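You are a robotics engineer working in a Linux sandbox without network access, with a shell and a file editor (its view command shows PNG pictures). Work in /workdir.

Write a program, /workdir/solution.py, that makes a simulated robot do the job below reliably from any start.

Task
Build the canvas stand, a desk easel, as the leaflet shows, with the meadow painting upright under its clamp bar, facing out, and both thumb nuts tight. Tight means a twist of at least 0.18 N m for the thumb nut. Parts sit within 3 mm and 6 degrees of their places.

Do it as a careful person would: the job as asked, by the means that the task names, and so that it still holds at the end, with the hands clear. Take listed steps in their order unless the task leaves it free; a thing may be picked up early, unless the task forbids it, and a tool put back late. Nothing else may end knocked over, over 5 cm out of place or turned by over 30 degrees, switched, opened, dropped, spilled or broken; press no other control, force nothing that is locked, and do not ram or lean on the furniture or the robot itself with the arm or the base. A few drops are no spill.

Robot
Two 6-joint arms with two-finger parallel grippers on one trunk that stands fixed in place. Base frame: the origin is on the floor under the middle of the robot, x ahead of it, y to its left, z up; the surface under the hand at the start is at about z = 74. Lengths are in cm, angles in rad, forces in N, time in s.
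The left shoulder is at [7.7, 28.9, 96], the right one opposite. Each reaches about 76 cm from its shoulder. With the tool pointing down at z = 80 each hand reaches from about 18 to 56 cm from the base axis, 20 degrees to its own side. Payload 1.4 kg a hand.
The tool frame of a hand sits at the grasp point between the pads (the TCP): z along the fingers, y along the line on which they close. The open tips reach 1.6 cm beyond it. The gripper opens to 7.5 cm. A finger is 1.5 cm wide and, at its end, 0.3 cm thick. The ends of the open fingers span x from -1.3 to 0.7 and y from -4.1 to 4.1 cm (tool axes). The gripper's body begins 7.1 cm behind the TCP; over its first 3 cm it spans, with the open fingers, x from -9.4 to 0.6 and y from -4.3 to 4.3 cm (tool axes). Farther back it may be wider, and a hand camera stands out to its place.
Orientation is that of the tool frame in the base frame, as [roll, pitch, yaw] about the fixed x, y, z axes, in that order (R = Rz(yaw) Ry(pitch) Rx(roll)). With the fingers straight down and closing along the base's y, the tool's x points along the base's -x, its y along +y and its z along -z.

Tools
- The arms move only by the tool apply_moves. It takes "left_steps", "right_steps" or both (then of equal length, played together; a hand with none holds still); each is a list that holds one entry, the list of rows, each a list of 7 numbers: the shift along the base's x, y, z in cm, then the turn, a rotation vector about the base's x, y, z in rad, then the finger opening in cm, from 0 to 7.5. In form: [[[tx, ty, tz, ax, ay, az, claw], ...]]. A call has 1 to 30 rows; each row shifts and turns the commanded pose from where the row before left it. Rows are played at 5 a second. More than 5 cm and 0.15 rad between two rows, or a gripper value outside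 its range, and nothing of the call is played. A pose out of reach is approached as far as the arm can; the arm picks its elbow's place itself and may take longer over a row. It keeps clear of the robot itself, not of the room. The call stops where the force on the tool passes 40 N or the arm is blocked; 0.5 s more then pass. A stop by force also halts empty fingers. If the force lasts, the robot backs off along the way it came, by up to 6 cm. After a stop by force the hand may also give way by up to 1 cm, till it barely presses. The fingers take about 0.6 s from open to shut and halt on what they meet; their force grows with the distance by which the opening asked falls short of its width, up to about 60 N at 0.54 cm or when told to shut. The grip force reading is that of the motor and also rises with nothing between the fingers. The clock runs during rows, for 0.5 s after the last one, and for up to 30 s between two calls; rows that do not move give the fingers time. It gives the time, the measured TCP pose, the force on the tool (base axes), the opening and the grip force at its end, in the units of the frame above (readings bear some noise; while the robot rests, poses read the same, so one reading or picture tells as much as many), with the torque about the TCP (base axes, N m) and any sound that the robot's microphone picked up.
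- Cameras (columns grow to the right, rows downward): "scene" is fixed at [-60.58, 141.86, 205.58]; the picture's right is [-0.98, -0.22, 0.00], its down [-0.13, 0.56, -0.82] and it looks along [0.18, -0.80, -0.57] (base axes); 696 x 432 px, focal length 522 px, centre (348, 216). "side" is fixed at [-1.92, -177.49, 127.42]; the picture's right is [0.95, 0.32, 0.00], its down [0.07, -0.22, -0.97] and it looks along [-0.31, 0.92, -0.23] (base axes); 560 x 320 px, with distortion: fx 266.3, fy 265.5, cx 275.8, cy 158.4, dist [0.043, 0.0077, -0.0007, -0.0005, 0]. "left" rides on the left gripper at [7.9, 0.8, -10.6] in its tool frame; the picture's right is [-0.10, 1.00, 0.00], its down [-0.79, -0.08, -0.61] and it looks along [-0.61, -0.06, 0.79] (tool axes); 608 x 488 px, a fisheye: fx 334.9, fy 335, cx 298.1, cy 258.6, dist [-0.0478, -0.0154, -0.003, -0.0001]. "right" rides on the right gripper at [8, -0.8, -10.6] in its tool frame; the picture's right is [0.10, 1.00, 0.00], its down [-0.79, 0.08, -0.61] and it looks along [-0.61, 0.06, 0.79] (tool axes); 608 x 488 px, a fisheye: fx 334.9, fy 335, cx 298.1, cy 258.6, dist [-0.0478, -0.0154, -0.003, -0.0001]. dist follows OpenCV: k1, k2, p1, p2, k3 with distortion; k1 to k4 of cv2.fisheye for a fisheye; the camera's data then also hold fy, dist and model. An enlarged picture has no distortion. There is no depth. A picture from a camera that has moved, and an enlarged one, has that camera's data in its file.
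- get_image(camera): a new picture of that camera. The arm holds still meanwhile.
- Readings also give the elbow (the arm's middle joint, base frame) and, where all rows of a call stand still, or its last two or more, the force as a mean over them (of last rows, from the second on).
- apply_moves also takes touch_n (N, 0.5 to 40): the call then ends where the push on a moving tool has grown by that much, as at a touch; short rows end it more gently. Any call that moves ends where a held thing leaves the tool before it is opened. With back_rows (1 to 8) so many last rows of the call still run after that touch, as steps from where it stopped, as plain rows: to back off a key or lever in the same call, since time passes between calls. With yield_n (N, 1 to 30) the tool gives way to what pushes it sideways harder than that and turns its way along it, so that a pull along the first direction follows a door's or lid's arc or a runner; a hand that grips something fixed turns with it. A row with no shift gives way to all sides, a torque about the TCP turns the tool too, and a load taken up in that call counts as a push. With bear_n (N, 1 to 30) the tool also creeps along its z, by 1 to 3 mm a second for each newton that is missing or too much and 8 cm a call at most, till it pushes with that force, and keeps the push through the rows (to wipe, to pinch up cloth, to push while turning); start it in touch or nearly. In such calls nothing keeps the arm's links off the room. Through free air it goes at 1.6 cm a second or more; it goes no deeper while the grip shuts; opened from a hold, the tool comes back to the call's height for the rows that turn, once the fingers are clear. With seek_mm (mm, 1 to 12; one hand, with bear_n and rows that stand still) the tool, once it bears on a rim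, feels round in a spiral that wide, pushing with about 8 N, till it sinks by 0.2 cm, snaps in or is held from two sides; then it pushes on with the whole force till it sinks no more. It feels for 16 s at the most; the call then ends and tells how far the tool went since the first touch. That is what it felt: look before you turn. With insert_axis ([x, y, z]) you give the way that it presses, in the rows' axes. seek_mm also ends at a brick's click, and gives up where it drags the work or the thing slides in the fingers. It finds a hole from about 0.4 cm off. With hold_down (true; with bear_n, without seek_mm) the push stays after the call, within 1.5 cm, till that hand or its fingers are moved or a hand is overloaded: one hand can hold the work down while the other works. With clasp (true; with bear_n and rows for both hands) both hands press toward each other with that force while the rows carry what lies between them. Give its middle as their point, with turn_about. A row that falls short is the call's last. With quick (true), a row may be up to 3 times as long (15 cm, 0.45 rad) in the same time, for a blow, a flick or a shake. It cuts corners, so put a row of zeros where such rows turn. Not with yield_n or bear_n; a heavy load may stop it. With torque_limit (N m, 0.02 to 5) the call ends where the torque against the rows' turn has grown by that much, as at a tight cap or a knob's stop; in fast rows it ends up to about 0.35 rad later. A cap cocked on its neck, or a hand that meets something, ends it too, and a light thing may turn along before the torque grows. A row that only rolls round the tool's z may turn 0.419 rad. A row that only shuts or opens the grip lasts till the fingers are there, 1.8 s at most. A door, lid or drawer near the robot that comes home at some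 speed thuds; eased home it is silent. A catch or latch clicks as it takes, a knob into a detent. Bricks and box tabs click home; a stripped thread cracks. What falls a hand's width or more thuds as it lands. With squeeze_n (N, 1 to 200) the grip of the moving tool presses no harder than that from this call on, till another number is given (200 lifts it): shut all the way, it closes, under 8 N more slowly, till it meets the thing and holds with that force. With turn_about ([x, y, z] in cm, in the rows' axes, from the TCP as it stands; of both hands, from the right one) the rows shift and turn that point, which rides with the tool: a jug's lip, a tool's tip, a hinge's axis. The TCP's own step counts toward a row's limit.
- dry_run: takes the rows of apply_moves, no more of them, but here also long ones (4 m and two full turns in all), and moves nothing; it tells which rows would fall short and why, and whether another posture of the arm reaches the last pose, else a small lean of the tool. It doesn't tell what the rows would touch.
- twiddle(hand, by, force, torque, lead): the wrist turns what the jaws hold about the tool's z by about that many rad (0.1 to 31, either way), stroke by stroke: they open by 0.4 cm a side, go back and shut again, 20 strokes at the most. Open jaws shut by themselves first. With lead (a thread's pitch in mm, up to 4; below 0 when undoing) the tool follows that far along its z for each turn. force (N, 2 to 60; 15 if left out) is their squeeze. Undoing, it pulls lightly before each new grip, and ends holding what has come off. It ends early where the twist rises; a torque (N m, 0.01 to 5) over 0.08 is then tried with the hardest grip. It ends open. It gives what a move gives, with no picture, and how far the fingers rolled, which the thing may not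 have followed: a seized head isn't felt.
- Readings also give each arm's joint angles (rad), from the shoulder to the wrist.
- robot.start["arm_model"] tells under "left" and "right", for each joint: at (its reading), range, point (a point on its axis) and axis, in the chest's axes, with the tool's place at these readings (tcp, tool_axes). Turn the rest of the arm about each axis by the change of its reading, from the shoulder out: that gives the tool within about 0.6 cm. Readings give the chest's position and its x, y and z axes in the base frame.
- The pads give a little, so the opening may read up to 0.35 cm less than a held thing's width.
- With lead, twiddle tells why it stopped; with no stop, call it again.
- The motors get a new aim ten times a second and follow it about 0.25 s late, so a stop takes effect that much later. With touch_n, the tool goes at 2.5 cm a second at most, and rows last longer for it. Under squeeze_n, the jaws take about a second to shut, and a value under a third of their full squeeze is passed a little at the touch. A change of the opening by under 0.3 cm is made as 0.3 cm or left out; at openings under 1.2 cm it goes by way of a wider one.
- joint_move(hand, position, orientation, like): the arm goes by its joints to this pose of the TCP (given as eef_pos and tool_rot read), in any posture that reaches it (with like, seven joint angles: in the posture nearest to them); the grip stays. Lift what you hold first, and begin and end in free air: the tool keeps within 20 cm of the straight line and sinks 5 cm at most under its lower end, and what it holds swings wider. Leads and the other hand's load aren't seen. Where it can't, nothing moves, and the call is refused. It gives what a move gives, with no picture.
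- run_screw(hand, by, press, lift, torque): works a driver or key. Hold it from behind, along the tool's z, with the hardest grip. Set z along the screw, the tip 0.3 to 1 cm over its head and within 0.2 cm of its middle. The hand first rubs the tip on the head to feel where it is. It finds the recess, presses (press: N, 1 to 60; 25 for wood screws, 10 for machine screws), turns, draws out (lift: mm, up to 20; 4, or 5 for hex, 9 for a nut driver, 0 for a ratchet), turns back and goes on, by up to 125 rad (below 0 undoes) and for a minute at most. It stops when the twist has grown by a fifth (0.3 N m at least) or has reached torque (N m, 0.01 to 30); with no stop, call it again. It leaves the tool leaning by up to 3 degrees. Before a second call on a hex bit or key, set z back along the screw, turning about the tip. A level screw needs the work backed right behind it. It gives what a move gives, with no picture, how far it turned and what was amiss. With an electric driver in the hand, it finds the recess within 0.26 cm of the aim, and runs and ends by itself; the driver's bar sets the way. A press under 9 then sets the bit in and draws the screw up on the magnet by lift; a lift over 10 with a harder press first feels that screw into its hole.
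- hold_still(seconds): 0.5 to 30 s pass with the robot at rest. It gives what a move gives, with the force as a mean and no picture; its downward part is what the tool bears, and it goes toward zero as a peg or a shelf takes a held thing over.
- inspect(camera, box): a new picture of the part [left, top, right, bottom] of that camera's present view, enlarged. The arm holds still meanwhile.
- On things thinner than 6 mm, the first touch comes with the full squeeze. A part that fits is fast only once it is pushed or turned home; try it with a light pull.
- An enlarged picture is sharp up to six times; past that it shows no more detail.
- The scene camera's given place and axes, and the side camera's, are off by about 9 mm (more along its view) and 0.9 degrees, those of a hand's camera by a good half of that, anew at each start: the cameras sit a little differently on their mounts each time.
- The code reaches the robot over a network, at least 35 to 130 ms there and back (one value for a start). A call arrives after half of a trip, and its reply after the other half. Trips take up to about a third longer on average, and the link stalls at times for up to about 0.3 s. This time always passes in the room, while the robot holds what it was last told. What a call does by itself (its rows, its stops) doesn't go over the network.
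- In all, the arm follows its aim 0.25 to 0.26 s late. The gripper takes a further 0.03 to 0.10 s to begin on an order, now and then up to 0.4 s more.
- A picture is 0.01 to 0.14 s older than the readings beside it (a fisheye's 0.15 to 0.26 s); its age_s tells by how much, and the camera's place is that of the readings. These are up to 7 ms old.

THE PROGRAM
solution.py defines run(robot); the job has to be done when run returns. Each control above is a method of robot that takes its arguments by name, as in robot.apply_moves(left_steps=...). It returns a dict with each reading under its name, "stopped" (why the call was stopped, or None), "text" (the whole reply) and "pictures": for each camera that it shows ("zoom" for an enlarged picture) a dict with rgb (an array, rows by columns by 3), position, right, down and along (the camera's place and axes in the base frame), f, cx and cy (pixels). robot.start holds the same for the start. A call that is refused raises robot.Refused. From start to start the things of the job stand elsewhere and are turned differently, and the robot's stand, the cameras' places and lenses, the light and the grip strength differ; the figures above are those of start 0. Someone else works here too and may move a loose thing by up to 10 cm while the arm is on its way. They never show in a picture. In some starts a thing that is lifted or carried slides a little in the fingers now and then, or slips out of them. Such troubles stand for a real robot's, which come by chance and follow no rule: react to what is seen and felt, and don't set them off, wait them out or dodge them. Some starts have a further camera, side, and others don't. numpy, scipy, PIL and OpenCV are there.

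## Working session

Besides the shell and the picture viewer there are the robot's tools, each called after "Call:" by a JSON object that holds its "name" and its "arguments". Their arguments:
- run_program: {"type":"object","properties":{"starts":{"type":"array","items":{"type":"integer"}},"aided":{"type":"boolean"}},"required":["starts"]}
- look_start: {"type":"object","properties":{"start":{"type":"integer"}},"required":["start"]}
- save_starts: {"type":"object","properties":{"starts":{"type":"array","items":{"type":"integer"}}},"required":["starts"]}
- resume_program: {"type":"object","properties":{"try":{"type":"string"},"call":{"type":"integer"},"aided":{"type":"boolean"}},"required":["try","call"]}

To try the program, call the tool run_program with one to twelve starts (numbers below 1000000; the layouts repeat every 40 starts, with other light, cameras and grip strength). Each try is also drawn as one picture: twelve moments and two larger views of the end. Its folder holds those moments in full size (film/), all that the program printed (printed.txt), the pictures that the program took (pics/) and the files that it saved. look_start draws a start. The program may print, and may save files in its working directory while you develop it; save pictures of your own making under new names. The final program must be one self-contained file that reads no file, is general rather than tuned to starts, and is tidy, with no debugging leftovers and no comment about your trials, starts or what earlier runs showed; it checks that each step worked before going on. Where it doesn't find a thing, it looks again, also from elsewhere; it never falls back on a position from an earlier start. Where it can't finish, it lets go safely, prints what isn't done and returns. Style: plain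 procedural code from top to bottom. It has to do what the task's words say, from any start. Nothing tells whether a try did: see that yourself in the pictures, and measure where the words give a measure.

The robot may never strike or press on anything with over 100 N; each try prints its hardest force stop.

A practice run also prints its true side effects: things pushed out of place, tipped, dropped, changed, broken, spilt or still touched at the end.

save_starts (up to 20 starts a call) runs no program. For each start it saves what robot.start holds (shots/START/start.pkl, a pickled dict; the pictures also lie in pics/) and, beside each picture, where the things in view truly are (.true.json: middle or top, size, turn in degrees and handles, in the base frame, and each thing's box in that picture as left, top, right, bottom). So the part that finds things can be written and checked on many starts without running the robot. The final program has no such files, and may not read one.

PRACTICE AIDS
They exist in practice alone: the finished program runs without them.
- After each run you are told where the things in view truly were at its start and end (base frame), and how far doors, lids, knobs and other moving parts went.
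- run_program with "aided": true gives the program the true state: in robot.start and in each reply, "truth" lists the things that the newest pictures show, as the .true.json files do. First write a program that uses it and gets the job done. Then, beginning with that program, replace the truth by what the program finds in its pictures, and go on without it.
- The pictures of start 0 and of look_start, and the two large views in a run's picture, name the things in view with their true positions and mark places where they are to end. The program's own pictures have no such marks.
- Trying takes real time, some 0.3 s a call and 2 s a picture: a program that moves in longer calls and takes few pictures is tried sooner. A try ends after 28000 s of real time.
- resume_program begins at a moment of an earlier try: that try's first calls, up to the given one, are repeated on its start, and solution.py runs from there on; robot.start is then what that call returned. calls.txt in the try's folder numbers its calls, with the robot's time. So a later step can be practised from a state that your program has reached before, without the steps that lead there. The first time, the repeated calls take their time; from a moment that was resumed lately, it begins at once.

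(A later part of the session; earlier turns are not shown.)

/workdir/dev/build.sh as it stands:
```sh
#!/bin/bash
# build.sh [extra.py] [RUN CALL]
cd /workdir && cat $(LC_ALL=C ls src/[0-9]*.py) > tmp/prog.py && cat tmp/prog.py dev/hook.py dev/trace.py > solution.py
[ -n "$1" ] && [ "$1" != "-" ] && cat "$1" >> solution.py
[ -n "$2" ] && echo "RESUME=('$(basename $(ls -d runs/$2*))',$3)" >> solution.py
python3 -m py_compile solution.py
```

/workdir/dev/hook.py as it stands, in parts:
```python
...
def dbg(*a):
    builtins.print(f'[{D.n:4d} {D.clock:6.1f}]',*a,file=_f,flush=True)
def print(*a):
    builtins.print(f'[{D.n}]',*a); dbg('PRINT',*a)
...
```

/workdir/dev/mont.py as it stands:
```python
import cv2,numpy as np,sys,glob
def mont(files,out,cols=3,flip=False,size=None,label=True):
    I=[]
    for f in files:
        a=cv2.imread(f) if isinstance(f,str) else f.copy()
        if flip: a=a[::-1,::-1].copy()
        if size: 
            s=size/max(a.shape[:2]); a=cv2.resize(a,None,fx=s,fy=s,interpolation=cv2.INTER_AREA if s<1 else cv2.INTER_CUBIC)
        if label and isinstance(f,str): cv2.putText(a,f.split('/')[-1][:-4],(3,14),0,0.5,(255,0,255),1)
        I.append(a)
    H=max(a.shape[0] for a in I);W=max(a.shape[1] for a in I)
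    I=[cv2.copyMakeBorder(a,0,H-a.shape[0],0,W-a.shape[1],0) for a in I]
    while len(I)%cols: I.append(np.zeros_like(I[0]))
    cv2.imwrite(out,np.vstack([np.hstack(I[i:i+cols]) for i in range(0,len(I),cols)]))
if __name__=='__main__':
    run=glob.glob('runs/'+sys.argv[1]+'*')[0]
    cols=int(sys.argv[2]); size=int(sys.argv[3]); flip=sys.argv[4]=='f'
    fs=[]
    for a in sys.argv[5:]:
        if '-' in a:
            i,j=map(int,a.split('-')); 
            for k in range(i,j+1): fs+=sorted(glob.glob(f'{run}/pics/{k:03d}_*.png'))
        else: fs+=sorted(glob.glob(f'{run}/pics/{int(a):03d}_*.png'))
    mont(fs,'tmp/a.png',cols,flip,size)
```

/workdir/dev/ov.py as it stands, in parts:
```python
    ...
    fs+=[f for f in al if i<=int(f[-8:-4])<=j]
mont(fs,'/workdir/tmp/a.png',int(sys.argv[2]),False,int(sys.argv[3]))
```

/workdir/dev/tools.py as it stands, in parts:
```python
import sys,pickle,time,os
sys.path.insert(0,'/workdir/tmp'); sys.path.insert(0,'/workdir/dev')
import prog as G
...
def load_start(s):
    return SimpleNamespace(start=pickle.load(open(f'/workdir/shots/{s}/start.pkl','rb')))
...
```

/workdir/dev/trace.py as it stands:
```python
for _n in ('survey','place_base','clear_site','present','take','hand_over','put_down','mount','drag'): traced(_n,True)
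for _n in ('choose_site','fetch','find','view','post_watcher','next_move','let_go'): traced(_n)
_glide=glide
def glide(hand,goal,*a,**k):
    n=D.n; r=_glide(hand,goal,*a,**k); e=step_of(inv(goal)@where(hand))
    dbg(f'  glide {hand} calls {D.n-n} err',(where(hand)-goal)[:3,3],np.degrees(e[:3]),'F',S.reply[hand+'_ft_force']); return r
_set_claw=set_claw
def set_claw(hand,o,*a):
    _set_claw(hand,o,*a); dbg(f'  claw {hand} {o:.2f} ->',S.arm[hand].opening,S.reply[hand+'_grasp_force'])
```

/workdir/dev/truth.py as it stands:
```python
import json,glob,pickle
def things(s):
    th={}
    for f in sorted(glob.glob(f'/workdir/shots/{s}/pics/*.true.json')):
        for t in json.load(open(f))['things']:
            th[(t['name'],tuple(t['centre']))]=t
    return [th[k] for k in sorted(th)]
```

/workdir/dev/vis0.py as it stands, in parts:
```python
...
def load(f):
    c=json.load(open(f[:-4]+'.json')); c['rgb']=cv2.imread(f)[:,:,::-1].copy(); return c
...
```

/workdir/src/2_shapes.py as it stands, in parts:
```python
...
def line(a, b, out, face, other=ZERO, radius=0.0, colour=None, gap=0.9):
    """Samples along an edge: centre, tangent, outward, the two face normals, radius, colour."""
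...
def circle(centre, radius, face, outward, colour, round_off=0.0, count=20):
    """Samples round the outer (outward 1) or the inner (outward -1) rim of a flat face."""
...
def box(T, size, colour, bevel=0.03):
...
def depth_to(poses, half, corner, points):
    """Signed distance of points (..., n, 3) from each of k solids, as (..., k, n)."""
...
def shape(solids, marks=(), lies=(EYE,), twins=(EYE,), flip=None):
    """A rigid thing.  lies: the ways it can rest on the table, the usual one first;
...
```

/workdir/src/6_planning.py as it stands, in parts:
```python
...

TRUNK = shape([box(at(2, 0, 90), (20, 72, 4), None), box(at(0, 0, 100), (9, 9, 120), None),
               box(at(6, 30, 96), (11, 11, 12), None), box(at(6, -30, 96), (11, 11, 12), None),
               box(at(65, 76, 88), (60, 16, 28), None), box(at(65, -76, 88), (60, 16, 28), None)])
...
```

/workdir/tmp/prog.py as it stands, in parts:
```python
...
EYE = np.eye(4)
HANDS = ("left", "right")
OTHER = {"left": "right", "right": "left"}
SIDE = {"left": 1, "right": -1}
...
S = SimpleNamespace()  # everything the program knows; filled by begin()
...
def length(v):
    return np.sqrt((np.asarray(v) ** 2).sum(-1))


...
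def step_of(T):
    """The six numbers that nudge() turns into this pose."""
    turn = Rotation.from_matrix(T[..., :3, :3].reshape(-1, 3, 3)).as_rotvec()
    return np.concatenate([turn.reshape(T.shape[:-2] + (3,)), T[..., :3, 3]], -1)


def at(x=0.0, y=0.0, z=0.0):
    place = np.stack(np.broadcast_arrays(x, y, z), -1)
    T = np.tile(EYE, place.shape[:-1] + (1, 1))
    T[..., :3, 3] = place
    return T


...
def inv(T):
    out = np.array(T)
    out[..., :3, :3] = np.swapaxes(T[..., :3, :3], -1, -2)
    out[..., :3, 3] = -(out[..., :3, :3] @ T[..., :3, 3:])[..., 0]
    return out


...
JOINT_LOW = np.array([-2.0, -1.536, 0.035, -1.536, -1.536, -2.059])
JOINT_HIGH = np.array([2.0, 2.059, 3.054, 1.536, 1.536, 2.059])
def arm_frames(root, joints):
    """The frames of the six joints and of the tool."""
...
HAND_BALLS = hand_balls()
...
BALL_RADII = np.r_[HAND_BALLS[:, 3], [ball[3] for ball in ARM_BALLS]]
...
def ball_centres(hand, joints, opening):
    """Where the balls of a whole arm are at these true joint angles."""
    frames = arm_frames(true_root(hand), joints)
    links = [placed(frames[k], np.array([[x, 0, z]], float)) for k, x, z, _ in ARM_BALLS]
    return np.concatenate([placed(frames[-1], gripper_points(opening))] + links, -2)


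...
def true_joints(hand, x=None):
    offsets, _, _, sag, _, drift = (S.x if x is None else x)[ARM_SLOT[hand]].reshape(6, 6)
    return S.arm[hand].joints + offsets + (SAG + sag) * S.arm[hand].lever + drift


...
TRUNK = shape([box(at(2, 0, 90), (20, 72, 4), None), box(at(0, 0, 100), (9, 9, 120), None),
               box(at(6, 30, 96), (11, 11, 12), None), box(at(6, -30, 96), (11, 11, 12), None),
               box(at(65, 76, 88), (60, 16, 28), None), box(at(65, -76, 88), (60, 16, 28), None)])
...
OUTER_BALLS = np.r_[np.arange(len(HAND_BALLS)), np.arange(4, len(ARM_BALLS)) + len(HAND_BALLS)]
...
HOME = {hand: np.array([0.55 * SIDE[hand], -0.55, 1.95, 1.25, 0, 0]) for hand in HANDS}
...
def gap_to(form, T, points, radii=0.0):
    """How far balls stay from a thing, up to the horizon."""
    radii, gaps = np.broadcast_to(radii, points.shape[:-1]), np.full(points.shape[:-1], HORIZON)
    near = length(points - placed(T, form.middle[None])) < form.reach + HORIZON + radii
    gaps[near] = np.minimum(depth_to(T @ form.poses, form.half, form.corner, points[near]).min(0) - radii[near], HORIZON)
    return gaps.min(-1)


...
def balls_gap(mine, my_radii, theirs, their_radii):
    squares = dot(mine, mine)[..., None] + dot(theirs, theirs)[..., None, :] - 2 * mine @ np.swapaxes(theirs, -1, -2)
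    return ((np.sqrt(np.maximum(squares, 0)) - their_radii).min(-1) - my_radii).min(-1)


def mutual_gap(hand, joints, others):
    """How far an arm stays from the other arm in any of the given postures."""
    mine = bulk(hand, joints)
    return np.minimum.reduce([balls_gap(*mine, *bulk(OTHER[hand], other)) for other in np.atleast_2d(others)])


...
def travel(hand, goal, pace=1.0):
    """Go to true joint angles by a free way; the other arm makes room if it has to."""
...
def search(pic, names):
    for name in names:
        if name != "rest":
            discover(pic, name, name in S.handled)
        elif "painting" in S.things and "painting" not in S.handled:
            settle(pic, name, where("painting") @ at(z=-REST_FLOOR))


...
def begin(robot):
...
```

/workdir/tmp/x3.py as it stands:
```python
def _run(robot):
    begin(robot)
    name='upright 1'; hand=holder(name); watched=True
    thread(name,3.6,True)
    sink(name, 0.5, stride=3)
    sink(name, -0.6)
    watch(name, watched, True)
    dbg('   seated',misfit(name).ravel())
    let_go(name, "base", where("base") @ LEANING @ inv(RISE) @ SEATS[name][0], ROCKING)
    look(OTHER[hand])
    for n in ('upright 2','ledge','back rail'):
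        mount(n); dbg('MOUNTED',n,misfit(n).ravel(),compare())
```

```bash
cd /workdir && cat > tmp/x4.py <<'EOF'
def _run(robot):
    begin(robot)
    for h in HANDS: travel(h,HOME[h])
    out=[]
    rng=np.random.default_rng(1)
    def probe(hand,n,other):
        done=0
        while done<n:
            q=rng.uniform(JOINT_LOW+0.1,JOINT_HIGH-0.1)
            q0=S.arm[hand].joints
            way=np.linspace(q0,q,61)
            T=arm_frames(S.arm[hand].root,way)[-1]
            c=ball_centres(hand,way,7.5)
            if c[...,2].min()<72: continue
            if other:
                g=mutual_gap(hand,way,true_joints(OTHER[hand]))
                if g.min()>1 or gap_to(TRUNK,EYE,c[:,OUTER_BALLS],BALL_RADII[OUTER_BALLS]).min()<3.5: continue
            else:
                g=gap_to(TRUNK,EYE,c[:,OUTER_BALLS],BALL_RADII[OUTER_BALLS])
                own=balls_gap(c[:,:len(HAND_BALLS)],HAND_BALLS[:,3],c[:,len(HAND_BALLS):len(HAND_BALLS)+4],BALL_RADII[len(HAND_BALLS):len(HAND_BALLS)+4])
                g=np.minimum(g,own)
                if g.min()>2: continue
            k=max(np.argmax(g<3.9)-6,1)
            idx=np.r_[0,np.unique(np.linspace(1,k,8).astype(int))].astype(float)
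            idx=np.r_[idx,np.linspace(k,min(60,k+16),23)[1:]][:31]
            way=q0+(q-q0)*idx[:,None]/60
            P=arm_frames(S.arm[hand].root,way)[-1]
            steps=np.hstack([np.diff(P[:,:3,3],axis=0),step_of(P[1:]@inv(P[:-1]))[:,:3],np.full((len(P)-1,1),7.5)])
            try: r=robot.dry_run(**{hand+'_steps':[steps.tolist()]})
            except robot.Refused as e: dbg(e); done+=1; continue
            out.append((hand,other,way,S.arm[OTHER[hand]].joints,r['text'])); done+=1
    probe('left',350,False); probe('right',50,False)
    for q in ([0.7,0.1,1.7,0.6,0.3,0.5],[0.9,0.0,1.5,-0.2,0.8,-1.0]):
        travel('right',np.array(q)); probe('left',60,True)
    pickle.dump(out,open('dry.pkl','wb'))
EOF
dev/build.sh tmp/x4.py
```

```text
(no output)
```

Call:
{"name": "run_program", "arguments": {"starts": [0], "aided": true}}

```text
start 0: the program ran to its end; ended at 61 s after 524 calls; force stops 0; side effects: none; picture: runs/012_start0/film.png
truly, at the start (base frame, cm): easel base middle [54.0, -8.5, 77.2], turned -92.0 degrees; easel upright middle [38.0, 9.1, 74.6], turned -107.0 degrees; easel upright middle [36.2, 18.5, 74.6], turned -86.0 degrees; easel ledge middle [37.1, 25.5, 75.0], turned -5.0 degrees; back rail middle [31.3, -21.7, 74.9], turned -67.0 degrees; clamp bar middle [28.9, -45.2, 75.0], turned -11.0 degrees; head rail middle [42.2, -34.9, 74.6], turned -15.0 degrees; poppy meadow painting middle [56.7, -31.8, 81.3], turned -100.0 degrees; small brush cup middle [44.5, 45.2, 76.1], turned 178.0 degrees; thumb nut middle [32.8, -1.1, 74.7], turned -120.0 degrees; thumb nut middle [21.7, -22.9, 74.7], turned -69.0 degrees; canvas rest middle [56.7, -31.8, 75.4], turned -100.0 degrees; leaflet middle [65.3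, 27.4, 87.3], turned -79.0 degrees
truly, at the end (base frame, cm): easel base middle [54.0, -8.5, 77.2], turned -92.0 degrees; easel upright middle [38.0, 9.1, 74.6], turned -107.0 degrees; easel upright middle [36.2, 18.5, 74.6], turned -86.0 degrees; easel ledge middle [37.1, 25.5, 75.0], turned -5.0 degrees; back rail middle [31.3, -21.7, 74.9], turned -67.0 degrees; clamp bar middle [28.9, -45.2, 75.0], turned -11.0 degrees; head rail middle [42.2, -34.9, 74.6], turned -15.0 degrees; poppy meadow painting middle [56.7, -31.8, 81.3], turned -100.0 degrees; small brush cup middle [44.5, 45.2, 76.1], turned 178.0 degrees; thumb nut middle [32.8, -1.1, 74.7], turned -120.0 degrees; thumb nut middle [21.7, -22.9, 74.7], turned -69.0 degrees
calls 524 clock 50.6 real 105
```

```bash
cd /workdir && cat > tmp/r3.py <<'EOF'
import sys,re,collections; sys.path.insert(0,'/workdir/dev')
from tools import *
out=pickle.load(open('runs/012_start0/dry.pkl','rb'))
for o in out[:4]+out[-2:]: print(o[4][:600]); print('--')
print(collections.Counter(re.sub(r'[\d.]+','#',m) for o in out for m in re.findall(r'row \d+: ([^;)]*)',o[4])[:1]))
EOF
python3 tmp/r3.py
```

```text
left hand would fall short: row 29, 30 (row 29: the arm would meet the robot's body; short by 1.2 cm and 0.017 rad; no clear posture reaches the last pose from here; it does with the tool turned by [-0.227, -0.14, 0.0] rad about the base axes)
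--
every row is in reach
--
every row is in reach
--
every row is in reach
--
left hand would fall short: row 26, 27, 28, 29, 30 (row 26: the arm would meet the other arm; short by 0.5 cm and 0.017 rad; no clear posture reaches the last pose from here; it does with the tool turned by [0.035, -0.262, -0.017] rad about the base axes)
--
every row is in reach
--
Counter({"the arm would meet the robot's body": 117, 'the arm would meet the other arm': 90, "the arm can't take that pose from this posture": 10})
```

```bash
cd /workdir && cat > tmp/r4.py <<'EOF'
import sys,re,collections; sys.path.insert(0,'/workdir/dev')
from tools import *
begin(load_start(0))
out=pickle.load(open('runs/012_start0/dry.pkl','rb'))
NH=len(HAND_BALLS)
def nm(k): return f'hand({HAND_BALLS[k,0]:.0f},{HAND_BALLS[k,1]+3.75*HAND_BALLS[k,4]:.0f},{HAND_BALLS[k,2]:.0f})' if k<NH else f'arm{k-NH}'
bad=[];ok=[];oth=[];othok=[]
for hand,other,way,qo,text in out:
    m=re.search(r'\(row (\d+): ([^;)]*)',text)
    k=int(m.group(1)) if m else len(way)
    if other:
        othok+=[(hand,q,qo) for q in way[:k]]
        if m and 'other' in m.group(2): oth.append((hand,way[k],qo,way[k-1]))
    else:
        ok+=[(hand,q) for q in way[1:k]]
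        if m and 'body' in m.group(2): bad.append((hand,way[k],way[k-1]))
bad.append(('left',np.array([-0.955,0.45,2.40,0.785,0.55,0.70]),np.array([-0.946,0.412,2.396,0.785,0.55,0.702])))
pickle.dump((bad,ok,oth,othok),open('tmp/dry2.pkl','wb'))
def desc(hand,q):
    c=ball_centres(hand,q,7.5)
    d=depth_to(TRUNK.poses[:4],TRUNK.half[:4],TRUNK.corner[:4],c[OUTER_BALLS])-BALL_RADII[OUTER_BALLS]
    s,k=np.unravel_index(d.argmin(),d.shape)
    inner=np.arange(NH,NH+4)
    e=length(c[:NH,None]-c[inner])-BALL_RADII[:NH,None]-BALL_RADII[inner]
    a,b=np.unravel_index(e.argmin(),e.shape)
    return d.min(),s,nm(OUTER_BALLS[k]),c[OUTER_BALLS[k]],e.min(),nm(a),b
R=sorted([(desc(h,q),h,q) for h,q,_ in bad],key=lambda r:-min(r[0][0],r[0][4]))
for d,h,q in R[:45]: print(h[0],f'{d[0]:.1f} solid{d[1]} {d[2]}',d[3].round(0),f'own {d[4]:.1f} {d[5]} {d[6]}',q.round(2))
print(desc(*bad[-1][:2]))
print('ok min',np.percentile([min(desc(h,q)[0],desc(h,q)[4]) for h,q in ok[::3]],[0,1,3,10]))
def desc2(hand,q,qo):
    c,o=ball_centres(hand,q,7.5),ball_centres(OTHER[hand],qo,7.5)
    e=length(c[:,None]-o)-BALL_RADII[:,None]-BALL_RADII
    a,b=np.unravel_index(e.argmin(),e.shape); return round(e.min(),1),nm(a),nm(b)
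print(sorted([desc2(*o[:3]) for o in oth],reverse=True)[:30])
EOF
python3 tmp/r4.py
```

```text
l 5.4 solid0 hand(-1,-5,-6) [16. 42. 91.] own 8.3 hand(-1,-5,-6) 0 [0.63 0.32 2.27 1.05 0.48 0.72]
l 5.3 solid0 hand(-3,-4,-8) [17. 40. 87.] own 9.1 hand(-4,0,-15) 0 [0.26 0.25 2.73 0.25 0.94 1.41]
l 5.3 solid0 hand(0,4,1) [16. 20. 85.] own 6.0 hand(8,0,-11) 1 [-0.25  0.37  2.25  1.03 -0.52 -0.37]
l 5.0 solid0 hand(-1,-5,-6) [ 8. 42. 92.] own 5.5 hand(-1,-5,-6) 0 [ 1.15 -0.04  2.48  0.91  0.5   0.67]
l 5.0 solid0 hand(8,0,-11) [19. 26. 92.] own 6.0 hand(8,0,-11) 0 [ 0.19  0.27  2.36  0.9   0.35 -0.76]
l 5.0 solid0 hand(-1,-4,-8) [18.  3. 87.] own 10.3 hand(8,0,-11) 3 [-1.15  0.87  1.57  1.29  0.4   0.11]
l 4.9 solid0 hand(8,0,-11) [18. 24. 94.] own 5.9 hand(8,0,-11) 0 [ 0.13  0.5   2.43  0.73 -0.56 -0.48]
l 4.8 solid0 hand(-7,5,-6) [17. 39. 88.] own 7.6 hand(-4,0,-15) 0 [ 0.86 -0.23  2.71  0.51 -0.55 -1.45]
l 4.7 solid1 hand(-7,-5,-6) [  2.  10. 155.] own 30.1 hand(8,0,-11) 3 [ 0.87 -0.68  0.87  0.02 -0.79 -0.56]
l 4.5 solid0 hand(0,4,1) [16. 11. 86.] own 8.7 hand(8,0,-11) 1 [-0.51  0.13  2.34  0.72 -0.74 -0.57]
l 4.4 solid0 hand(-8,4,-8) [17. 38. 87.] own 6.9 hand(-1,4,-8) 0 [ 0.82 -0.03  2.69  0.59 -0.81 -1.22]
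l 4.3 solid0 hand(-3,5,-6) [17. 37. 91.] own 6.0 hand(-1,5,-6) 0 [ 0.79  0.26  2.35  1.07 -0.51 -0.74]
l 4.2 solid1 hand(-8,1,-8) [ -6.  10. 153.] own 31.8 hand(-4,0,-15) 3 [ 0.8  -0.85  1.06 -0.24 -0.43  0.95]
l 4.2 solid1 arm13 [-10.  10. 146.] own 31.5 hand(-4,0,-15) 3 [ 0.91 -0.87  1.14 -0.22  0.04 -0.45]
l 4.1 solid0 hand(0,4,1) [16. 37. 86.] own 4.1 hand(8,0,-11) 1 [ 0.37  0.44  2.12  1.24  0.05 -0.27]
l 4.1 solid1 arm5 [-10.  10. 114.] own 29.8 hand(-4,0,-15) 3 [ 0.89 -1.03  1.18  0.27 -0.31 -1.07]
l 4.0 solid1 hand(-1,4,1) [ -3.   9. 152.] own 29.1 hand(-4,0,-15) 3 [ 0.52 -1.11  1.47 -0.33 -1.14  0.71]
l 4.0 solid1 hand(-8,-4,-8) [ -6.  10. 150.] own 27.4 hand(8,0,-11) 3 [ 0.88 -1.03  0.95  0.54  0.13  0.24]
l 3.9 solid0 hand(-2,-4,-2) [16. 37. 89.] own 4.6 hand(8,0,-11) 2 [-0.19  0.76  2.29  1.36  0.86  0.31]
l 3.9 solid0 arm11 [19. 11. 92.] own 9.1 hand(8,0,-11) 1 [-0.96  0.45  2.4   0.78  0.55  0.7 ]
l 3.8 solid1 hand(-1,4,1) [ -3.   8. 155.] own 28.1 hand(-4,0,-15) 3 [ 0.61 -0.99  1.55 -0.96 -1.    0.58]
l 3.8 solid0 hand(8,0,-11) [ 18. -13.  87.] own 25.4 hand(-4,0,-15) 3 [-1.21  0.43  2.15 -0.42  0.8  -1.14]
r 3.8 solid0 arm11 [15. -8. 98.] own 13.4 hand(8,0,-11) 0 [ 1.16  0.01  2.71 -0.55 -1.07 -0.  ]
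l 3.8 solid0 hand(0,4,1) [16. 13. 87.] own 9.1 hand(8,0,-11) 1 [-0.47  0.01  2.43  0.7  -0.66 -0.71]
l 3.7 solid0 hand(-1,-4,1) [ 15. -19.  86.] own 26.9 hand(-4,0,-15) 3 [-1.04  0.74  1.86 -0.49 -1.07  0.38]
l 3.5 solid1 hand(-8,-4,-8) [ -5.   9. 149.] own 30.6 hand(-4,0,-15) 3 [ 0.81 -1.03  1.11  0.18 -0.12  0.53]
l 3.5 solid2 hand(8,0,-11) [ 13.  41. 101.] own 4.1 hand(8,0,-11) 1 [ 0.72  0.2   2.2   1.14 -0.06  0.33]
l 3.5 solid1 hand(-8,-4,-8) [ -6.   9. 145.] own 29.1 hand(-4,0,-15) 3 [ 0.89 -1.17  1.04  0.54  0.16  0.93]
l 3.5 solid0 arm9 [17. 42. 92.] own 10.5 hand(8,0,-11) 0 [ 0.82  0.67  2.81 -0.82 -0.94 -0.74]
l 3.5 solid1 hand(0,-4,1) [  2.   8. 149.] own 27.1 hand(-4,0,-15) 3 [ 0.78 -1.21  1.88 -0.83 -0.44 -1.22]
l 3.4 solid1 arm13 [ -0.  11. 145.] own 30.6 hand(-4,0,-15) 3 [ 1.25 -0.54  0.89 -0.93 -1.19 -0.44]
l 3.3 solid1 arm5 [-10.   9. 113.] own 29.0 hand(-4,0,-15) 3 [ 0.92 -1.16  1.59 -0.23 -0.54  1.02]
l 3.2 solid0 hand(8,0,-11) [17.  6. 86.] own 19.6 hand(8,0,-11) 0 [-1.25  0.3   2.25 -0.04  1.   -0.26]
l 3.1 solid0 hand(-1,-5,-5) [10. 40. 93.] own 3.6 hand(-1,-5,-6) 0 [ 1.15 -0.1   2.42  1.05 -0.05  1.05]
r 3.1 solid0 hand(8,0,-11) [ 13. -15.  97.] own 5.9 hand(8,0,-11) 1 [ 0.99  0.57  2.01  1.3  -0.54  0.51]
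l 3.0 solid0 hand(-8,-4,-8) [ 16. -34.  89.] own 32.8 hand(-4,0,-15) 3 [-1.28  1.38  0.69 -0.09 -0.44  0.83]
l 3.0 solid2 hand(8,0,-11) [16. 25. 98.] own 3.5 hand(8,0,-11) 1 [-0.06  0.35  2.35  0.94 -0.56 -0.16]
l 3.0 solid0 hand(-1,5,-6) [14. 40. 93.] own 5.7 hand(-1,5,-6) 0 [ 1.48  0.08  2.51  0.93 -0.79 -0.8 ]
l 3.0 solid1 arm13 [ -7.  10. 151.] own 25.0 hand(8,0,-11) 3 [ 1.   -0.72  0.72  0.65  0.94  1.27]
l 3.0 solid1 arm9 [ -9.  10. 134.] own 17.9 hand(8,0,-11) 3 [ 0.93 -1.05  1.12  1.03  0.24  0.03]
r 3.0 solid1 arm5 [-10.  -9. 114.] own 26.9 hand(8,0,-11) 3 [-0.93 -1.05  1.17  0.45 -0.36 -0.11]
l 3.0 solid1 hand(8,0,-11) [  3.   9. 150.] own 31.8 hand(-4,0,-15) 3 [-1.35 -0.36  1.05 -0.16  0.1  -0.66]
l 2.8 solid0 hand(0,4,1) [15. 27. 87.] own 3.7 hand(-1,5,-6) 0 [ 0.05  0.02  2.42  1.06 -0.17 -0.82]
l 2.8 solid1 hand(-0,-4,-2) [  2.   8. 161.] own 32.4 hand(-4,0,-15) 3 [ 1.01 -0.38  0.61 -0.81 -0.21 -1.2 ]
l 2.8 solid1 arm5 [  2.  11. 122.] own 22.8 hand(8,0,-11) 3 [ 1.34 -0.63  0.65  0.85 -1.22 -1.28]
(np.float64(3.8610921133383025), np.int64(0), 'arm11', array([19.161, 11.414, 91.524]), np.float64(9.051644203720961), 'hand(8,0,-11)', np.int64(1))
ok min [-5.585 -3.021 -1.063  1.43 ]
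[(np.float64(1.8), 'arm9', 'hand(-7,5,-6)'), (np.float64(1.8), 'arm9', 'hand(-7,5,-6)'), (np.float64(1.7), 'arm7', 'hand(-7,5,-6)'), (np.float64(1.5), 'arm9', 'hand(0,4,1)'), (np.float64(1.5), 'arm7', 'hand(-7,5,-6)'), (np.float64(1.3), 'arm9', 'hand(0,4,1)'), (np.float64(1.2), 'arm9', 'hand(0,4,1)'), (np.float64(1.2), 'arm8', 'hand(-8,4,-8)'), (np.float64(1.2), 'arm7', 'hand(-7,5,-6)'), (np.float64(1.1), 'arm9', 'hand(0,4,1)'), (np.float64(1.1), 'arm9', 'hand(0,4,1)'), (np.float64(1.1), 'arm9', 'hand(0,4,1)'), (np.float64(1.0), 'arm9', 'hand(-8,4,-8)'), (np.float64(1.0), 'arm13', 'hand(0,-4,1)'), (np.float64(1.0), 'arm13', 'hand(-1,5,-5)'), (np.float64(0.9), 'arm9', 'hand(0,-4,1)'), (np.float64(0.9), 'arm9', 'hand(-4,4,-2)'), (np.float64(0.9), 'arm9', 'hand(-4,4,-2)'), (np.float64(0.9), 'arm7', 'hand(-6,5,-5)'), (np.float64(0.7), 'arm9', 'arm13'), (np.float64(0.7), 'arm6', 'hand(0,4,1)'), (np.float64(0.6), 'arm8', 'hand(0,4,1)'), (np.float64(0.6), 'arm8', 'hand(0,4,1)'), (np.float64(0.6), 'arm10', 'hand(-6,5,-5)'), (np.float64(0.5), 'arm9', 'arm13'), (np.float64(0.4), 'arm13', 'hand(0,4,-0)'), (np.float64(0.4), 'arm11', 'hand(0,4,1)'), (np.float64(0.3), 'arm7', 'hand(-5,5,-4)'), (np.float64(0.2), 'arm7', 'hand(0,4,1)'), (np.float64(0.2), 'arm11', 'hand(-1,4,1)')]
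```

```bash
cd /workdir && cat > tmp/r5.py <<'EOF'
import sys,re,collections; sys.path.insert(0,'/workdir/dev')
from tools import *
from scipy.optimize import minimize
begin(load_start(0))
bad,ok,oth,othok=pickle.load(open('tmp/dry2.pkl','rb'))
NH=len(HAND_BALLS)
def C(L):
    return np.array([ball_centres(h,q,7.5)*(1,SIDE[h],1) for h,q,*_ in L])[:,OUTER_BALLS]
B=C([(h,(q+p)/2) for h,q,p in bad]); O=C(ok[::2]); r=BALL_RADII[OUTER_BALLS]
def gaps(p,c):
    xf,yh,zl,zh,px,pr,sx,sy,sz,cr=p
    poses=np.array([at((xf-8)/2,0,(zl+zh)/2),at(px,0,100),at(6,30,92+sz/2),at(6,-30,92+sz/2)])
    half=np.array([[(xf+8)/2,yh,(zh-zl)/2],[pr,pr,70],[sx,sy,sz/2],[sx,sy,sz/2]])
    return (depth_to(poses,half,np.array([0,pr*cr,0,0]),c)-r)
def loss(p):
    b=gaps(p,B).min((1,2)); o=gaps(p,O).min((1,2))
    return (np.maximum(b,0)**2).sum()*3+(np.minimum(o,0)**2).sum()*.5
p=np.array([15,40,87,93,-2,8,5,5,8,0.9])
O=O[gaps(np.array([17,42,85,95,-2,12,7,7,12,0]),O).min((1,2))<0.5]; print(len(O),len(B))
p=minimize(loss,p,method='Powell',options=dict(maxfev=1500)).x; print(p,loss(p))
b=gaps(p,B); o=gaps(p,O)
print('bad',np.sort(b.min((1,2)))[::-1][:30].round(1), np.percentile(b.min((1,2)),[10,50]))
print('ok',np.sort(o.min((1,2)))[:200:5].round(1))
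for i in np.argsort(-b.min((1,2)))[:12]:
    s,k=np.unravel_index(b[i].argmin(),b[i].shape); print(b[i].min().round(1),s,OUTER_BALLS[k]-NH,B[i,k].round(0),bad[i][1].round(2))
EOF
python3 tmp/r5.py
```

```text
2239 118
[ 18.228  51.85   87.075  86.548  -4.642   5.969 -29.248   3.385   4.291  -5.219] 553.2605914828052
bad [3.9 3.7 2.7 2.7 2.6 2.5 2.4 2.2 2.1 2.1 1.9 1.8 1.7 1.5 1.4 1.3 1.3 1.2 0.9 0.8 0.8 0.8 0.5 0.5 0.4 0.3 0.2 0.1 0.1 0.1] [-2.885 -0.566]
ok [-4.7 -3.6 -3.3 -3.  -2.6 -2.4 -2.3 -2.1 -2.  -1.9 -1.8 -1.7 -1.6 -1.6 -1.5 -1.4 -1.3 -1.2 -1.2 -1.1 -1.1 -1.  -0.9 -0.8 -0.8 -0.8 -0.7 -0.7 -0.7 -0.6 -0.6 -0.6 -0.5 -0.5 -0.5 -0.4 -0.4 -0.4 -0.3
 -0.3]
3.9 1 -21 [  7.   7. 152.] [-1.18 -0.07  1.09 -0.45 -0.67  1.65]
3.7 1 -32 [  2.  11. 155.] [ 0.87 -0.68  0.87  0.02 -0.79 -0.56]
2.7 1 -83 [ -2.   9. 152.] [ 0.52 -1.11  1.47 -0.33 -1.14  0.71]
2.7 1 -83 [ -3.   9. 155.] [ 0.61 -0.99  1.55 -0.96 -1.    0.58]
2.6 1 10 [  7.  11. 150.] [ 1.51  0.12  0.58  0.5  -1.11 -1.24]
2.5 1 9 [  8.  12. 142.] [-1.48 -0.    0.92  0.53  1.16  1.  ]
2.4 1 -80 [  3.   9. 149.] [ 0.78 -1.21  1.88 -0.83 -0.44 -1.22]
2.2 1 13 [ -0.  11. 146.] [ 1.25 -0.54  0.89 -0.93 -1.19 -0.44]
2.1 1 -74 [  4.   8. 149.] [-1.   -0.43  0.98  0.82 -0.55 -1.15]
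2.1 1 -50 [  4.   8. 149.] [-1.22 -0.4   1.04  0.8  -0.34 -1.35]
1.9 1 -21 [  5.  -9. 153.] [-1.53  0.52  0.31 -0.01  0.1   1.72]
1.8 1 13 [-12.  11. 146.] [ 0.8  -0.85  1.06 -0.24 -0.43  0.95]
```

```bash
cd /workdir && cat > tmp/r6.py <<'EOF'
import sys,re,collections; sys.path.insert(0,'/workdir/dev')
from tools import *
begin(load_start(0))
bad,ok,oth,othok=pickle.load(open('tmp/dry2.pkl','rb'))
NH=len(HAND_BALLS)
def C(L):
    return np.array([ball_centres(h,q,7.5)*(1,SIDE[h],1) for h,q,*_ in L])[:,OUTER_BALLS]
B=C([(h,(q+p)/2) for h,q,p in bad]); O=C(ok); r=BALL_RADII[OUTER_BALLS]
def gaps(c):
    return depth_to(TRUNK.poses[:4],TRUNK.half[:4],TRUNK.corner[:4],c)-r
o=gaps(O)
idx=np.argsort(o.min((1,2)))
for i in idx[:260:8]:
    s,k=np.unravel_index(o[i].argmin(),o[i].shape); print(o[i].min().round(1),s,OUTER_BALLS[k]-NH,O[i,k].round(0),r[k],ok[i][1].round(2))
im=np.full((900,1800,3),255,np.uint8)
P=O.reshape(-1,3); R=np.tile(r,len(O)); K=np.tile(OUTER_BALLS,len(O))
for p,rr,k in zip(P,R,K):
    if k==NH-1 or NH-6<=k<NH-1: continue
    if abs(p[1])<35 and abs(p[1])>12 and p[0]<30 and p[2]<110: cv2.circle(im,(int((p[0]+15)*18),int((115-p[2])*18)),int(rr*18),(200,200,200),-1)
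    if 86<p[2]<93 and p[0]<30: cv2.circle(im,(900+int((p[1]+45)*9),int((p[0]+25)*9)),int(rr*9),(200,200,200),-1)
for x in range(-15,35,5): cv2.line(im,((x+15)*18,0),((x+15)*18,900),(255,150,0)); cv2.putText(im,str(x),((x+15)*18,15),0,.5,(0,0,0))
for z in range(70,115,5): cv2.line(im,(0,(115-z)*18),(900,(115-z)*18),(255,150,0)); cv2.putText(im,str(z),(0,(115-z)*18),0,.5,(0,0,0))
for y in range(-45,56,5): cv2.line(im,(900+(y+45)*9,0),(900+(y+45)*9,540),(255,150,0)); cv2.putText(im,str(y),(900+(y+45)*9,15),0,.4,(0,0,0))
for x in range(-25,35,5): cv2.line(im,(900,(x+25)*9),(1800,(x+25)*9),(255,150,0)); cv2.putText(im,str(x),(900,(x+25)*9),0,.4,(0,0,0))
cv2.imwrite('tmp/a.png',cv2.resize(im,None,fx=.7,fy=.7,interpolation=cv2.INTER_AREA))
EOF
python3 tmp/r6.py
```

```text
-5.8 1 -1 [  0.  -1. 141.] 1.9 [-1.31  0.3   0.54  0.62 -0.64 -1.43]
-5.1 1 -46 [ -0.  -0. 130.] 0.85 [-1.38 -0.36  1.68  0.13 -1.14  1.38]
-4.8 1 11 [  2.   3. 127.] 3.3 [ 1.73 -0.26  1.9  -0.15 -1.02  0.04]
-4.7 1 9 [  4.  -1. 128.] 4.0 [ 1.64  0.16  1.42  1.23 -0.13  0.36]
-4.4 1 11 [  3.   3. 127.] 3.3 [ 1.67 -0.27  1.9  -0.11 -1.    0.04]
-4.2 1 -7 [  3.   4. 134.] 3.2 [-1.71 -0.15  1.79 -1.18  0.86  0.45]
-4.0 1 -7 [  3.   4. 134.] 3.2 [-1.74 -0.15  1.79 -1.21  0.87  0.46]
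-3.9 1 -1 [  3.   2. 115.] 1.9 [-1.21 -0.05  2.03  0.86 -0.73 -1.43]
-3.7 1 -42 [  2.  -2. 139.] 0.85 [-1.27 -0.07  1.44  0.03 -1.32 -1.67]
-3.6 1 -82 [  1.   1. 122.] 0.17 [-1.38 -0.76  2.02  0.38 -0.81  1.47]
-3.5 1 8 [  4.  -4. 124.] 3.3 [-1.62  0.49  1.15 -0.99  0.08  0.84]
-3.4 1 -84 [ -0.   1. 143.] 0.17 [-1.12  0.    0.6   1.3  -1.02 -0.9 ]
-3.3 1 11 [  5.   4. 131.] 3.3 [-1.63 -0.15  1.88 -1.29  1.25  0.53]
-3.2 1 9 [  5.   1. 129.] 4.0 [-1.59  0.11  1.41 -0.91  1.05 -0.6 ]
-3.0 0 -40 [  6. -12.  90.] 1.1 [1.36 0.95 1.14 1.3  1.15 0.92]
-2.9 1 -84 [ -2.   2. 123.] 0.17 [-1.28 -0.09  1.18  1.41 -0.92  0.43]
-2.8 1 -1 [  2.   4. 134.] 1.9 [-1.18 -0.17  1.19  1.1  -0.21 -1.45]
-2.7 1 -16 [  3.  -3. 134.] 1.3 [-1.55 -0.27  2.   -0.76  0.05 -0.58]
-2.7 1 -79 [  2.   0. 136.] 0.17 [-1.32 -0.63  1.75  0.04 -0.7  -0.64]
-2.6 0 -48 [ 9. -5. 90.] 0.85 [-1.48  0.58  1.53  1.25  0.33  0.23]
-2.5 0 -1 [11. 16. 89.] 1.9 [-1.02 -0.    2.51  0.32  0.43 -0.47]
-2.4 1 -47 [  3.   3. 128.] 0.85 [ 1.29 -0.29  1.36  0.93  0.8  -1.2 ]
-2.4 1 -24 [  3.   0. 141.] 1.3 [-1.38 -0.21  1.34  0.16 -0.38  0.83]
-2.3 1 -84 [ -0.   2. 134.] 0.17 [-1.48 -0.22  0.85  1.36 -0.23 -0.33]
-2.2 1 9 [  6.  -2. 110.] 4.0 [-1.56  0.3   1.98 -0.97  0.56  0.62]
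-2.1 1 -80 [ -1.   3. 138.] 0.17 [-1.24 -0.63  1.76  0.1  -0.67 -0.61]
-2.0 1 -1 [  4.   3. 115.] 1.9 [-1.13 -0.07  2.03  0.88 -0.69 -1.36]
-1.9 1 9 [  7.  -5. 123.] 4.0 [-1.55  0.28  1.47 -1.04  0.37  1.26]
-1.8 1 -80 [  3.   0. 122.] 0.17 [-1.16 -0.82  2.31 -0.09 -0.63 -0.3 ]
-1.8 1 -80 [  3.   1. 136.] 0.17 [-1.12 -0.62  1.77  0.17 -0.62 -0.57]
-1.7 1 9 [  7.   1. 130.] 4.0 [-1.54  0.09  1.43 -0.86  1.03 -0.59]
-1.7 1 -24 [  3.  -4. 120.] 1.3 [-1.37  0.06  1.72  0.29 -1.22  0.96]
-1.6 1 -83 [  3.   3. 117.] 0.17 [-1.34 -0.92  2.21  0.67 -0.79  1.12]
```

View /workdir/tmp/a.png

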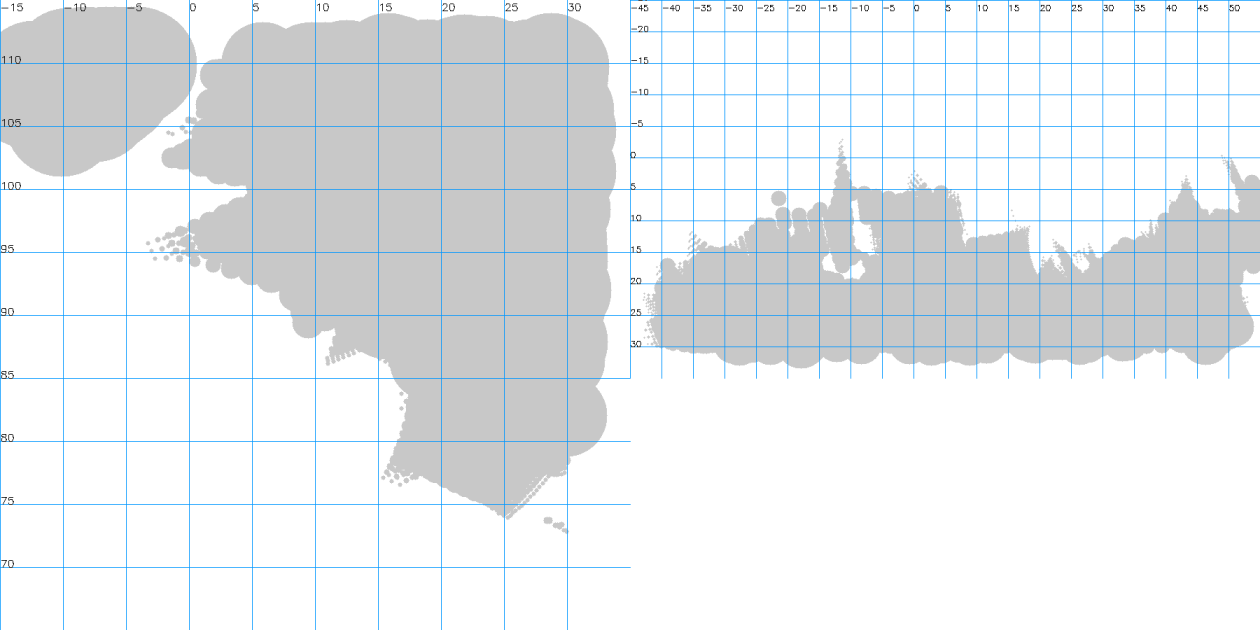

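```bash
cd /workdir && cat > tmp/r5.py <<'EOF'
import sys,re,collections; sys.path.insert(0,'/workdir/dev')
from tools import *
from scipy.optimize import least_squares
begin(load_start(0))
bad,ok,oth,othok=pickle.load(open('tmp/dry2.pkl','rb'))
NH=len(HAND_BALLS)
def C(L):
    return np.array([ball_centres(h,q,7.5)*(1,SIDE[h],1) for h,q,*_ in L])[:,OUTER_BALLS]
B=C([(h,(q+p)/2) for h,q,p in bad]); O=C(ok); r=BALL_RADII[OUTER_BALLS]
keep=B[...,2].max(1)<140
B=B[keep]; bad=[b for b,k in zip(bad,keep) if k]; O=O[O[...,2].max(1)<140]
def gaps(p,c):
    xf,yh,zl,zh,px,pr,sr,sz=p
    poses=np.array([at((xf-12)/2,0,(zl+zh)/2),at(px,0,100),at(6,30,(sz+85)/2),at(6,-30,(sz+85)/2)])
    half=np.array([[(xf+12)/2,yh,(zh-zl)/2],[pr,pr,70],[sr,sr,(sz-85)/2],[sr,sr,(sz-85)/2]])
    return (depth_to(poses,half,np.array([0,pr,sr,sr]),c)-r)
def res(p):
    return np.r_[2*np.maximum(gaps(p,B).min((1,2)),0),.4*np.minimum(gaps(p,O).min((1,2)),0)]
p=np.array([15,40,76,87,-8,6,5,96.])
O=O[gaps(np.array([18,44,70,92,-6,11,9,104]),O).min((1,2))<0.5]; print(len(O),len(B))
p=least_squares(res,p,bounds=([10,34,70,82,-15,2,2,88],[20,46,80,93,0,12,9,104]),diff_step=1e-3,loss='soft_l1').x; print(p)
b=gaps(p,B); o=gaps(p,O)
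print('bad',np.sort(b.min((1,2)))[::-1][:30].round(1), np.percentile(b.min((1,2)),[10,50]))
print('ok',np.sort(o.min((1,2)))[:200:5].round(1))
for i in np.argsort(-b.min((1,2)))[:22]:
    s,k=np.unravel_index(b[i].argmin(),b[i].shape); print(b[i].min().round(1),s,OUTER_BALLS[k]-NH,B[i,k].round(0),bad[i][1].round(2))
print(b[-1].min())
EOF
python3 tmp/r5.py
```

```text
2178 58
[16.714 43.279 79.991 86.704 -4.982  4.348  5.    96.   ]
bad [ 1.2  0.4  0.3  0.3  0.2  0.2  0.1  0.   0.  -0.  -0.1 -0.1 -0.2 -0.2 -0.2 -0.3 -0.3 -0.4 -0.4 -0.4 -0.4 -0.4 -0.4 -0.5 -0.5 -0.5 -0.5 -0.6 -0.6 -0.6] [-1.455 -0.563]
ok [-2.  -1.4 -1.  -0.9 -0.7 -0.6 -0.6 -0.5 -0.5 -0.4 -0.4 -0.4 -0.3 -0.3 -0.2 -0.2 -0.1 -0.1 -0.1 -0.  -0.   0.   0.   0.1  0.1  0.1  0.2  0.2  0.2  0.3  0.3  0.3  0.4  0.4  0.4  0.4  0.5  0.5  0.5
  0.5]
1.2 0 -24 [  9. -13.  89.] [1.39 0.97 1.13 1.3  1.17 0.94]
0.4 0 -26 [18. -4. 83.] [ 1.09  0.49  2.2  -0.16  0.21  1.48]
0.3 0 -31 [11. 43. 88.] [ 1.48  0.08  2.51  0.93 -0.79 -0.8 ]
0.3 1 9 [  3.  -2. 118.] [ 1.67  0.2   1.77  0.67 -1.25 -0.88]
0.2 0 -31 [17. 39. 88.] [ 0.86 -0.23  2.71  0.51 -0.55 -1.45]
0.2 0 -31 [17. 41. 88.] [ 0.79  0.26  2.35  1.07 -0.51 -0.74]
0.1 1 -32 [ -2.  -5. 117.] [-1.47  0.09  1.71  0.24 -1.28  1.02]
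0.0 0 -79 [15. 43. 86.] [ 0.72  0.2   2.2   1.14 -0.06  0.33]
0.0 0 -2 [17.  6. 79.] [-1.11  0.48  2.67 -0.95  0.66 -0.49]
-0.0 0 -1 [19. -9. 83.] [-1.39  0.73  1.82 -0.45  0.75  0.15]
-0.1 1 -9 [ -1.  -4. 112.] [ 1.67  0.17  1.41  1.23 -0.13  0.37]
-0.1 1 5 [ -4.   8. 115.] [ 1.13 -1.08  1.6   1.22 -0.86  0.33]
-0.2 1 9 [  3.   0. 120.] [ 1.68  0.11  1.81  1.05 -0.61 -0.8 ]
-0.2 0 -26 [18.  4. 85.] [-1.15  0.87  1.57  1.29  0.4   0.11]
-0.2 1 10 [  3.   1. 135.] [-1.7   0.02  1.5  -0.18  0.05  1.27]
-0.3 0 -80 [ 3. 43. 86.] [ 1.15 -0.04  2.48  0.91  0.5   0.67]
-0.3 0 -79 [17. 23. 82.] [-0.06  0.35  2.35  0.94 -0.56 -0.16]
-0.4 0 -1 [ 18. -13.  87.] [-1.21  0.43  2.15 -0.42  0.8  -1.14]
-0.4 0 -25 [18. 13. 87.] [ 0.99  0.57  2.01  1.3  -0.54  0.51]
-0.4 0 -65 [17. 24. 80.] [ 0.13  0.5   2.43  0.73 -0.56 -0.48]
-0.4 0 -79 [17. 11. 86.] [-0.51  0.13  2.34  0.72 -0.74 -0.57]
-0.4 0 11 [19. 44. 85.] [ 0.82  0.67  2.81 -0.82 -0.94 -0.74]
-1.7348237172160488
```

```bash
cd /workdir && python3 - <<'EOF'
p='src/6_planning.py'; s=open(p).read()
s=s.replace("TRUNK = shape([box(at(2, 0, 90), (20, 72, 4), None), box(at(0, 0, 100), (9, 9, 120), None),\n               box(at(6, 30, 96), (11, 11, 12), None), box(at(6, -30, 96), (11, 11, 12), None),",
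"TRUNK = shape([box(at(3, 0, 82), (28, 87, 10), None), box(at(-5, 0, 100), (10, 10, 120), None),\n               box(at(6, 30, 94), (11, 11, 16), None), box(at(6, -30, 94), (11, 11, 16), None),")
open(p,'w').write(s)
EOF
dev/build.sh tmp/x3.py 009 214
```

```text
(no output)
```

Call:
{"name": "resume_program", "arguments": {"try": "009_start0", "call": 214, "aided": true}}

```text
start 0: the program ran to its end; ended at 830 s after 453 calls; force stops 0; side effects: none; picture: runs/013_start0/film.png
truly, at the start (base frame, cm): easel base middle [54.0, -8.5, 77.2], turned -92.0 degrees; easel upright middle [38.0, 9.1, 74.6], turned -107.0 degrees; easel upright middle [36.2, 18.5, 74.6], turned -86.0 degrees; easel ledge middle [37.1, 25.5, 75.0], turned -5.0 degrees; back rail middle [31.3, -21.7, 74.9], turned -67.0 degrees; clamp bar middle [28.9, -45.2, 75.0], turned -11.0 degrees; head rail middle [42.2, -34.9, 74.6], turned -15.0 degrees; poppy meadow painting middle [56.7, -31.8, 81.3], turned -100.0 degrees; small brush cup middle [44.5, 45.2, 76.1], turned 178.0 degrees; thumb nut middle [32.8, -1.1, 74.7], turned -120.0 degrees; thumb nut middle [21.7, -22.9, 74.7], turned -69.0 degrees; canvas rest middle [56.7, -31.8, 75.4], turned -100.0 degrees; leaflet middle [65.3, 27.4, 87.3], turned -79.0 degrees
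truly, at the end (base frame, cm): easel base middle [40.5, 28.2, 77.2], turned 90.0 degrees; easel upright middle [36.1, 22.3, 88.0], turned -90.0 degrees; easel upright middle [36.1, 34.3, 88.0], turned 90.0 degrees; easel ledge middle [38.8, 28.3, 81.5], turned 90.0 degrees; back rail middle [35.8, 28.4, 89.3], turned -90.0 degrees; clamp bar middle [28.9, -45.2, 75.0], turned -11.0 degrees; head rail middle [42.2, -34.9, 74.6], turned -15.0 degrees; poppy meadow painting middle [56.7, -31.8, 81.3], turned -100.0 degrees; small brush cup middle [44.5, 45.2, 76.1], turned 178.0 degrees; thumb nut middle [32.8, -1.1, 74.7], turned -120.0 degrees; thumb nut middle [21.7, -22.9, 74.7], turned -69.0 degrees; leaflet middle [65.3, 27.4, 87.3], turned -79.0 degrees
calls 667 clock 830.0 real 690
```

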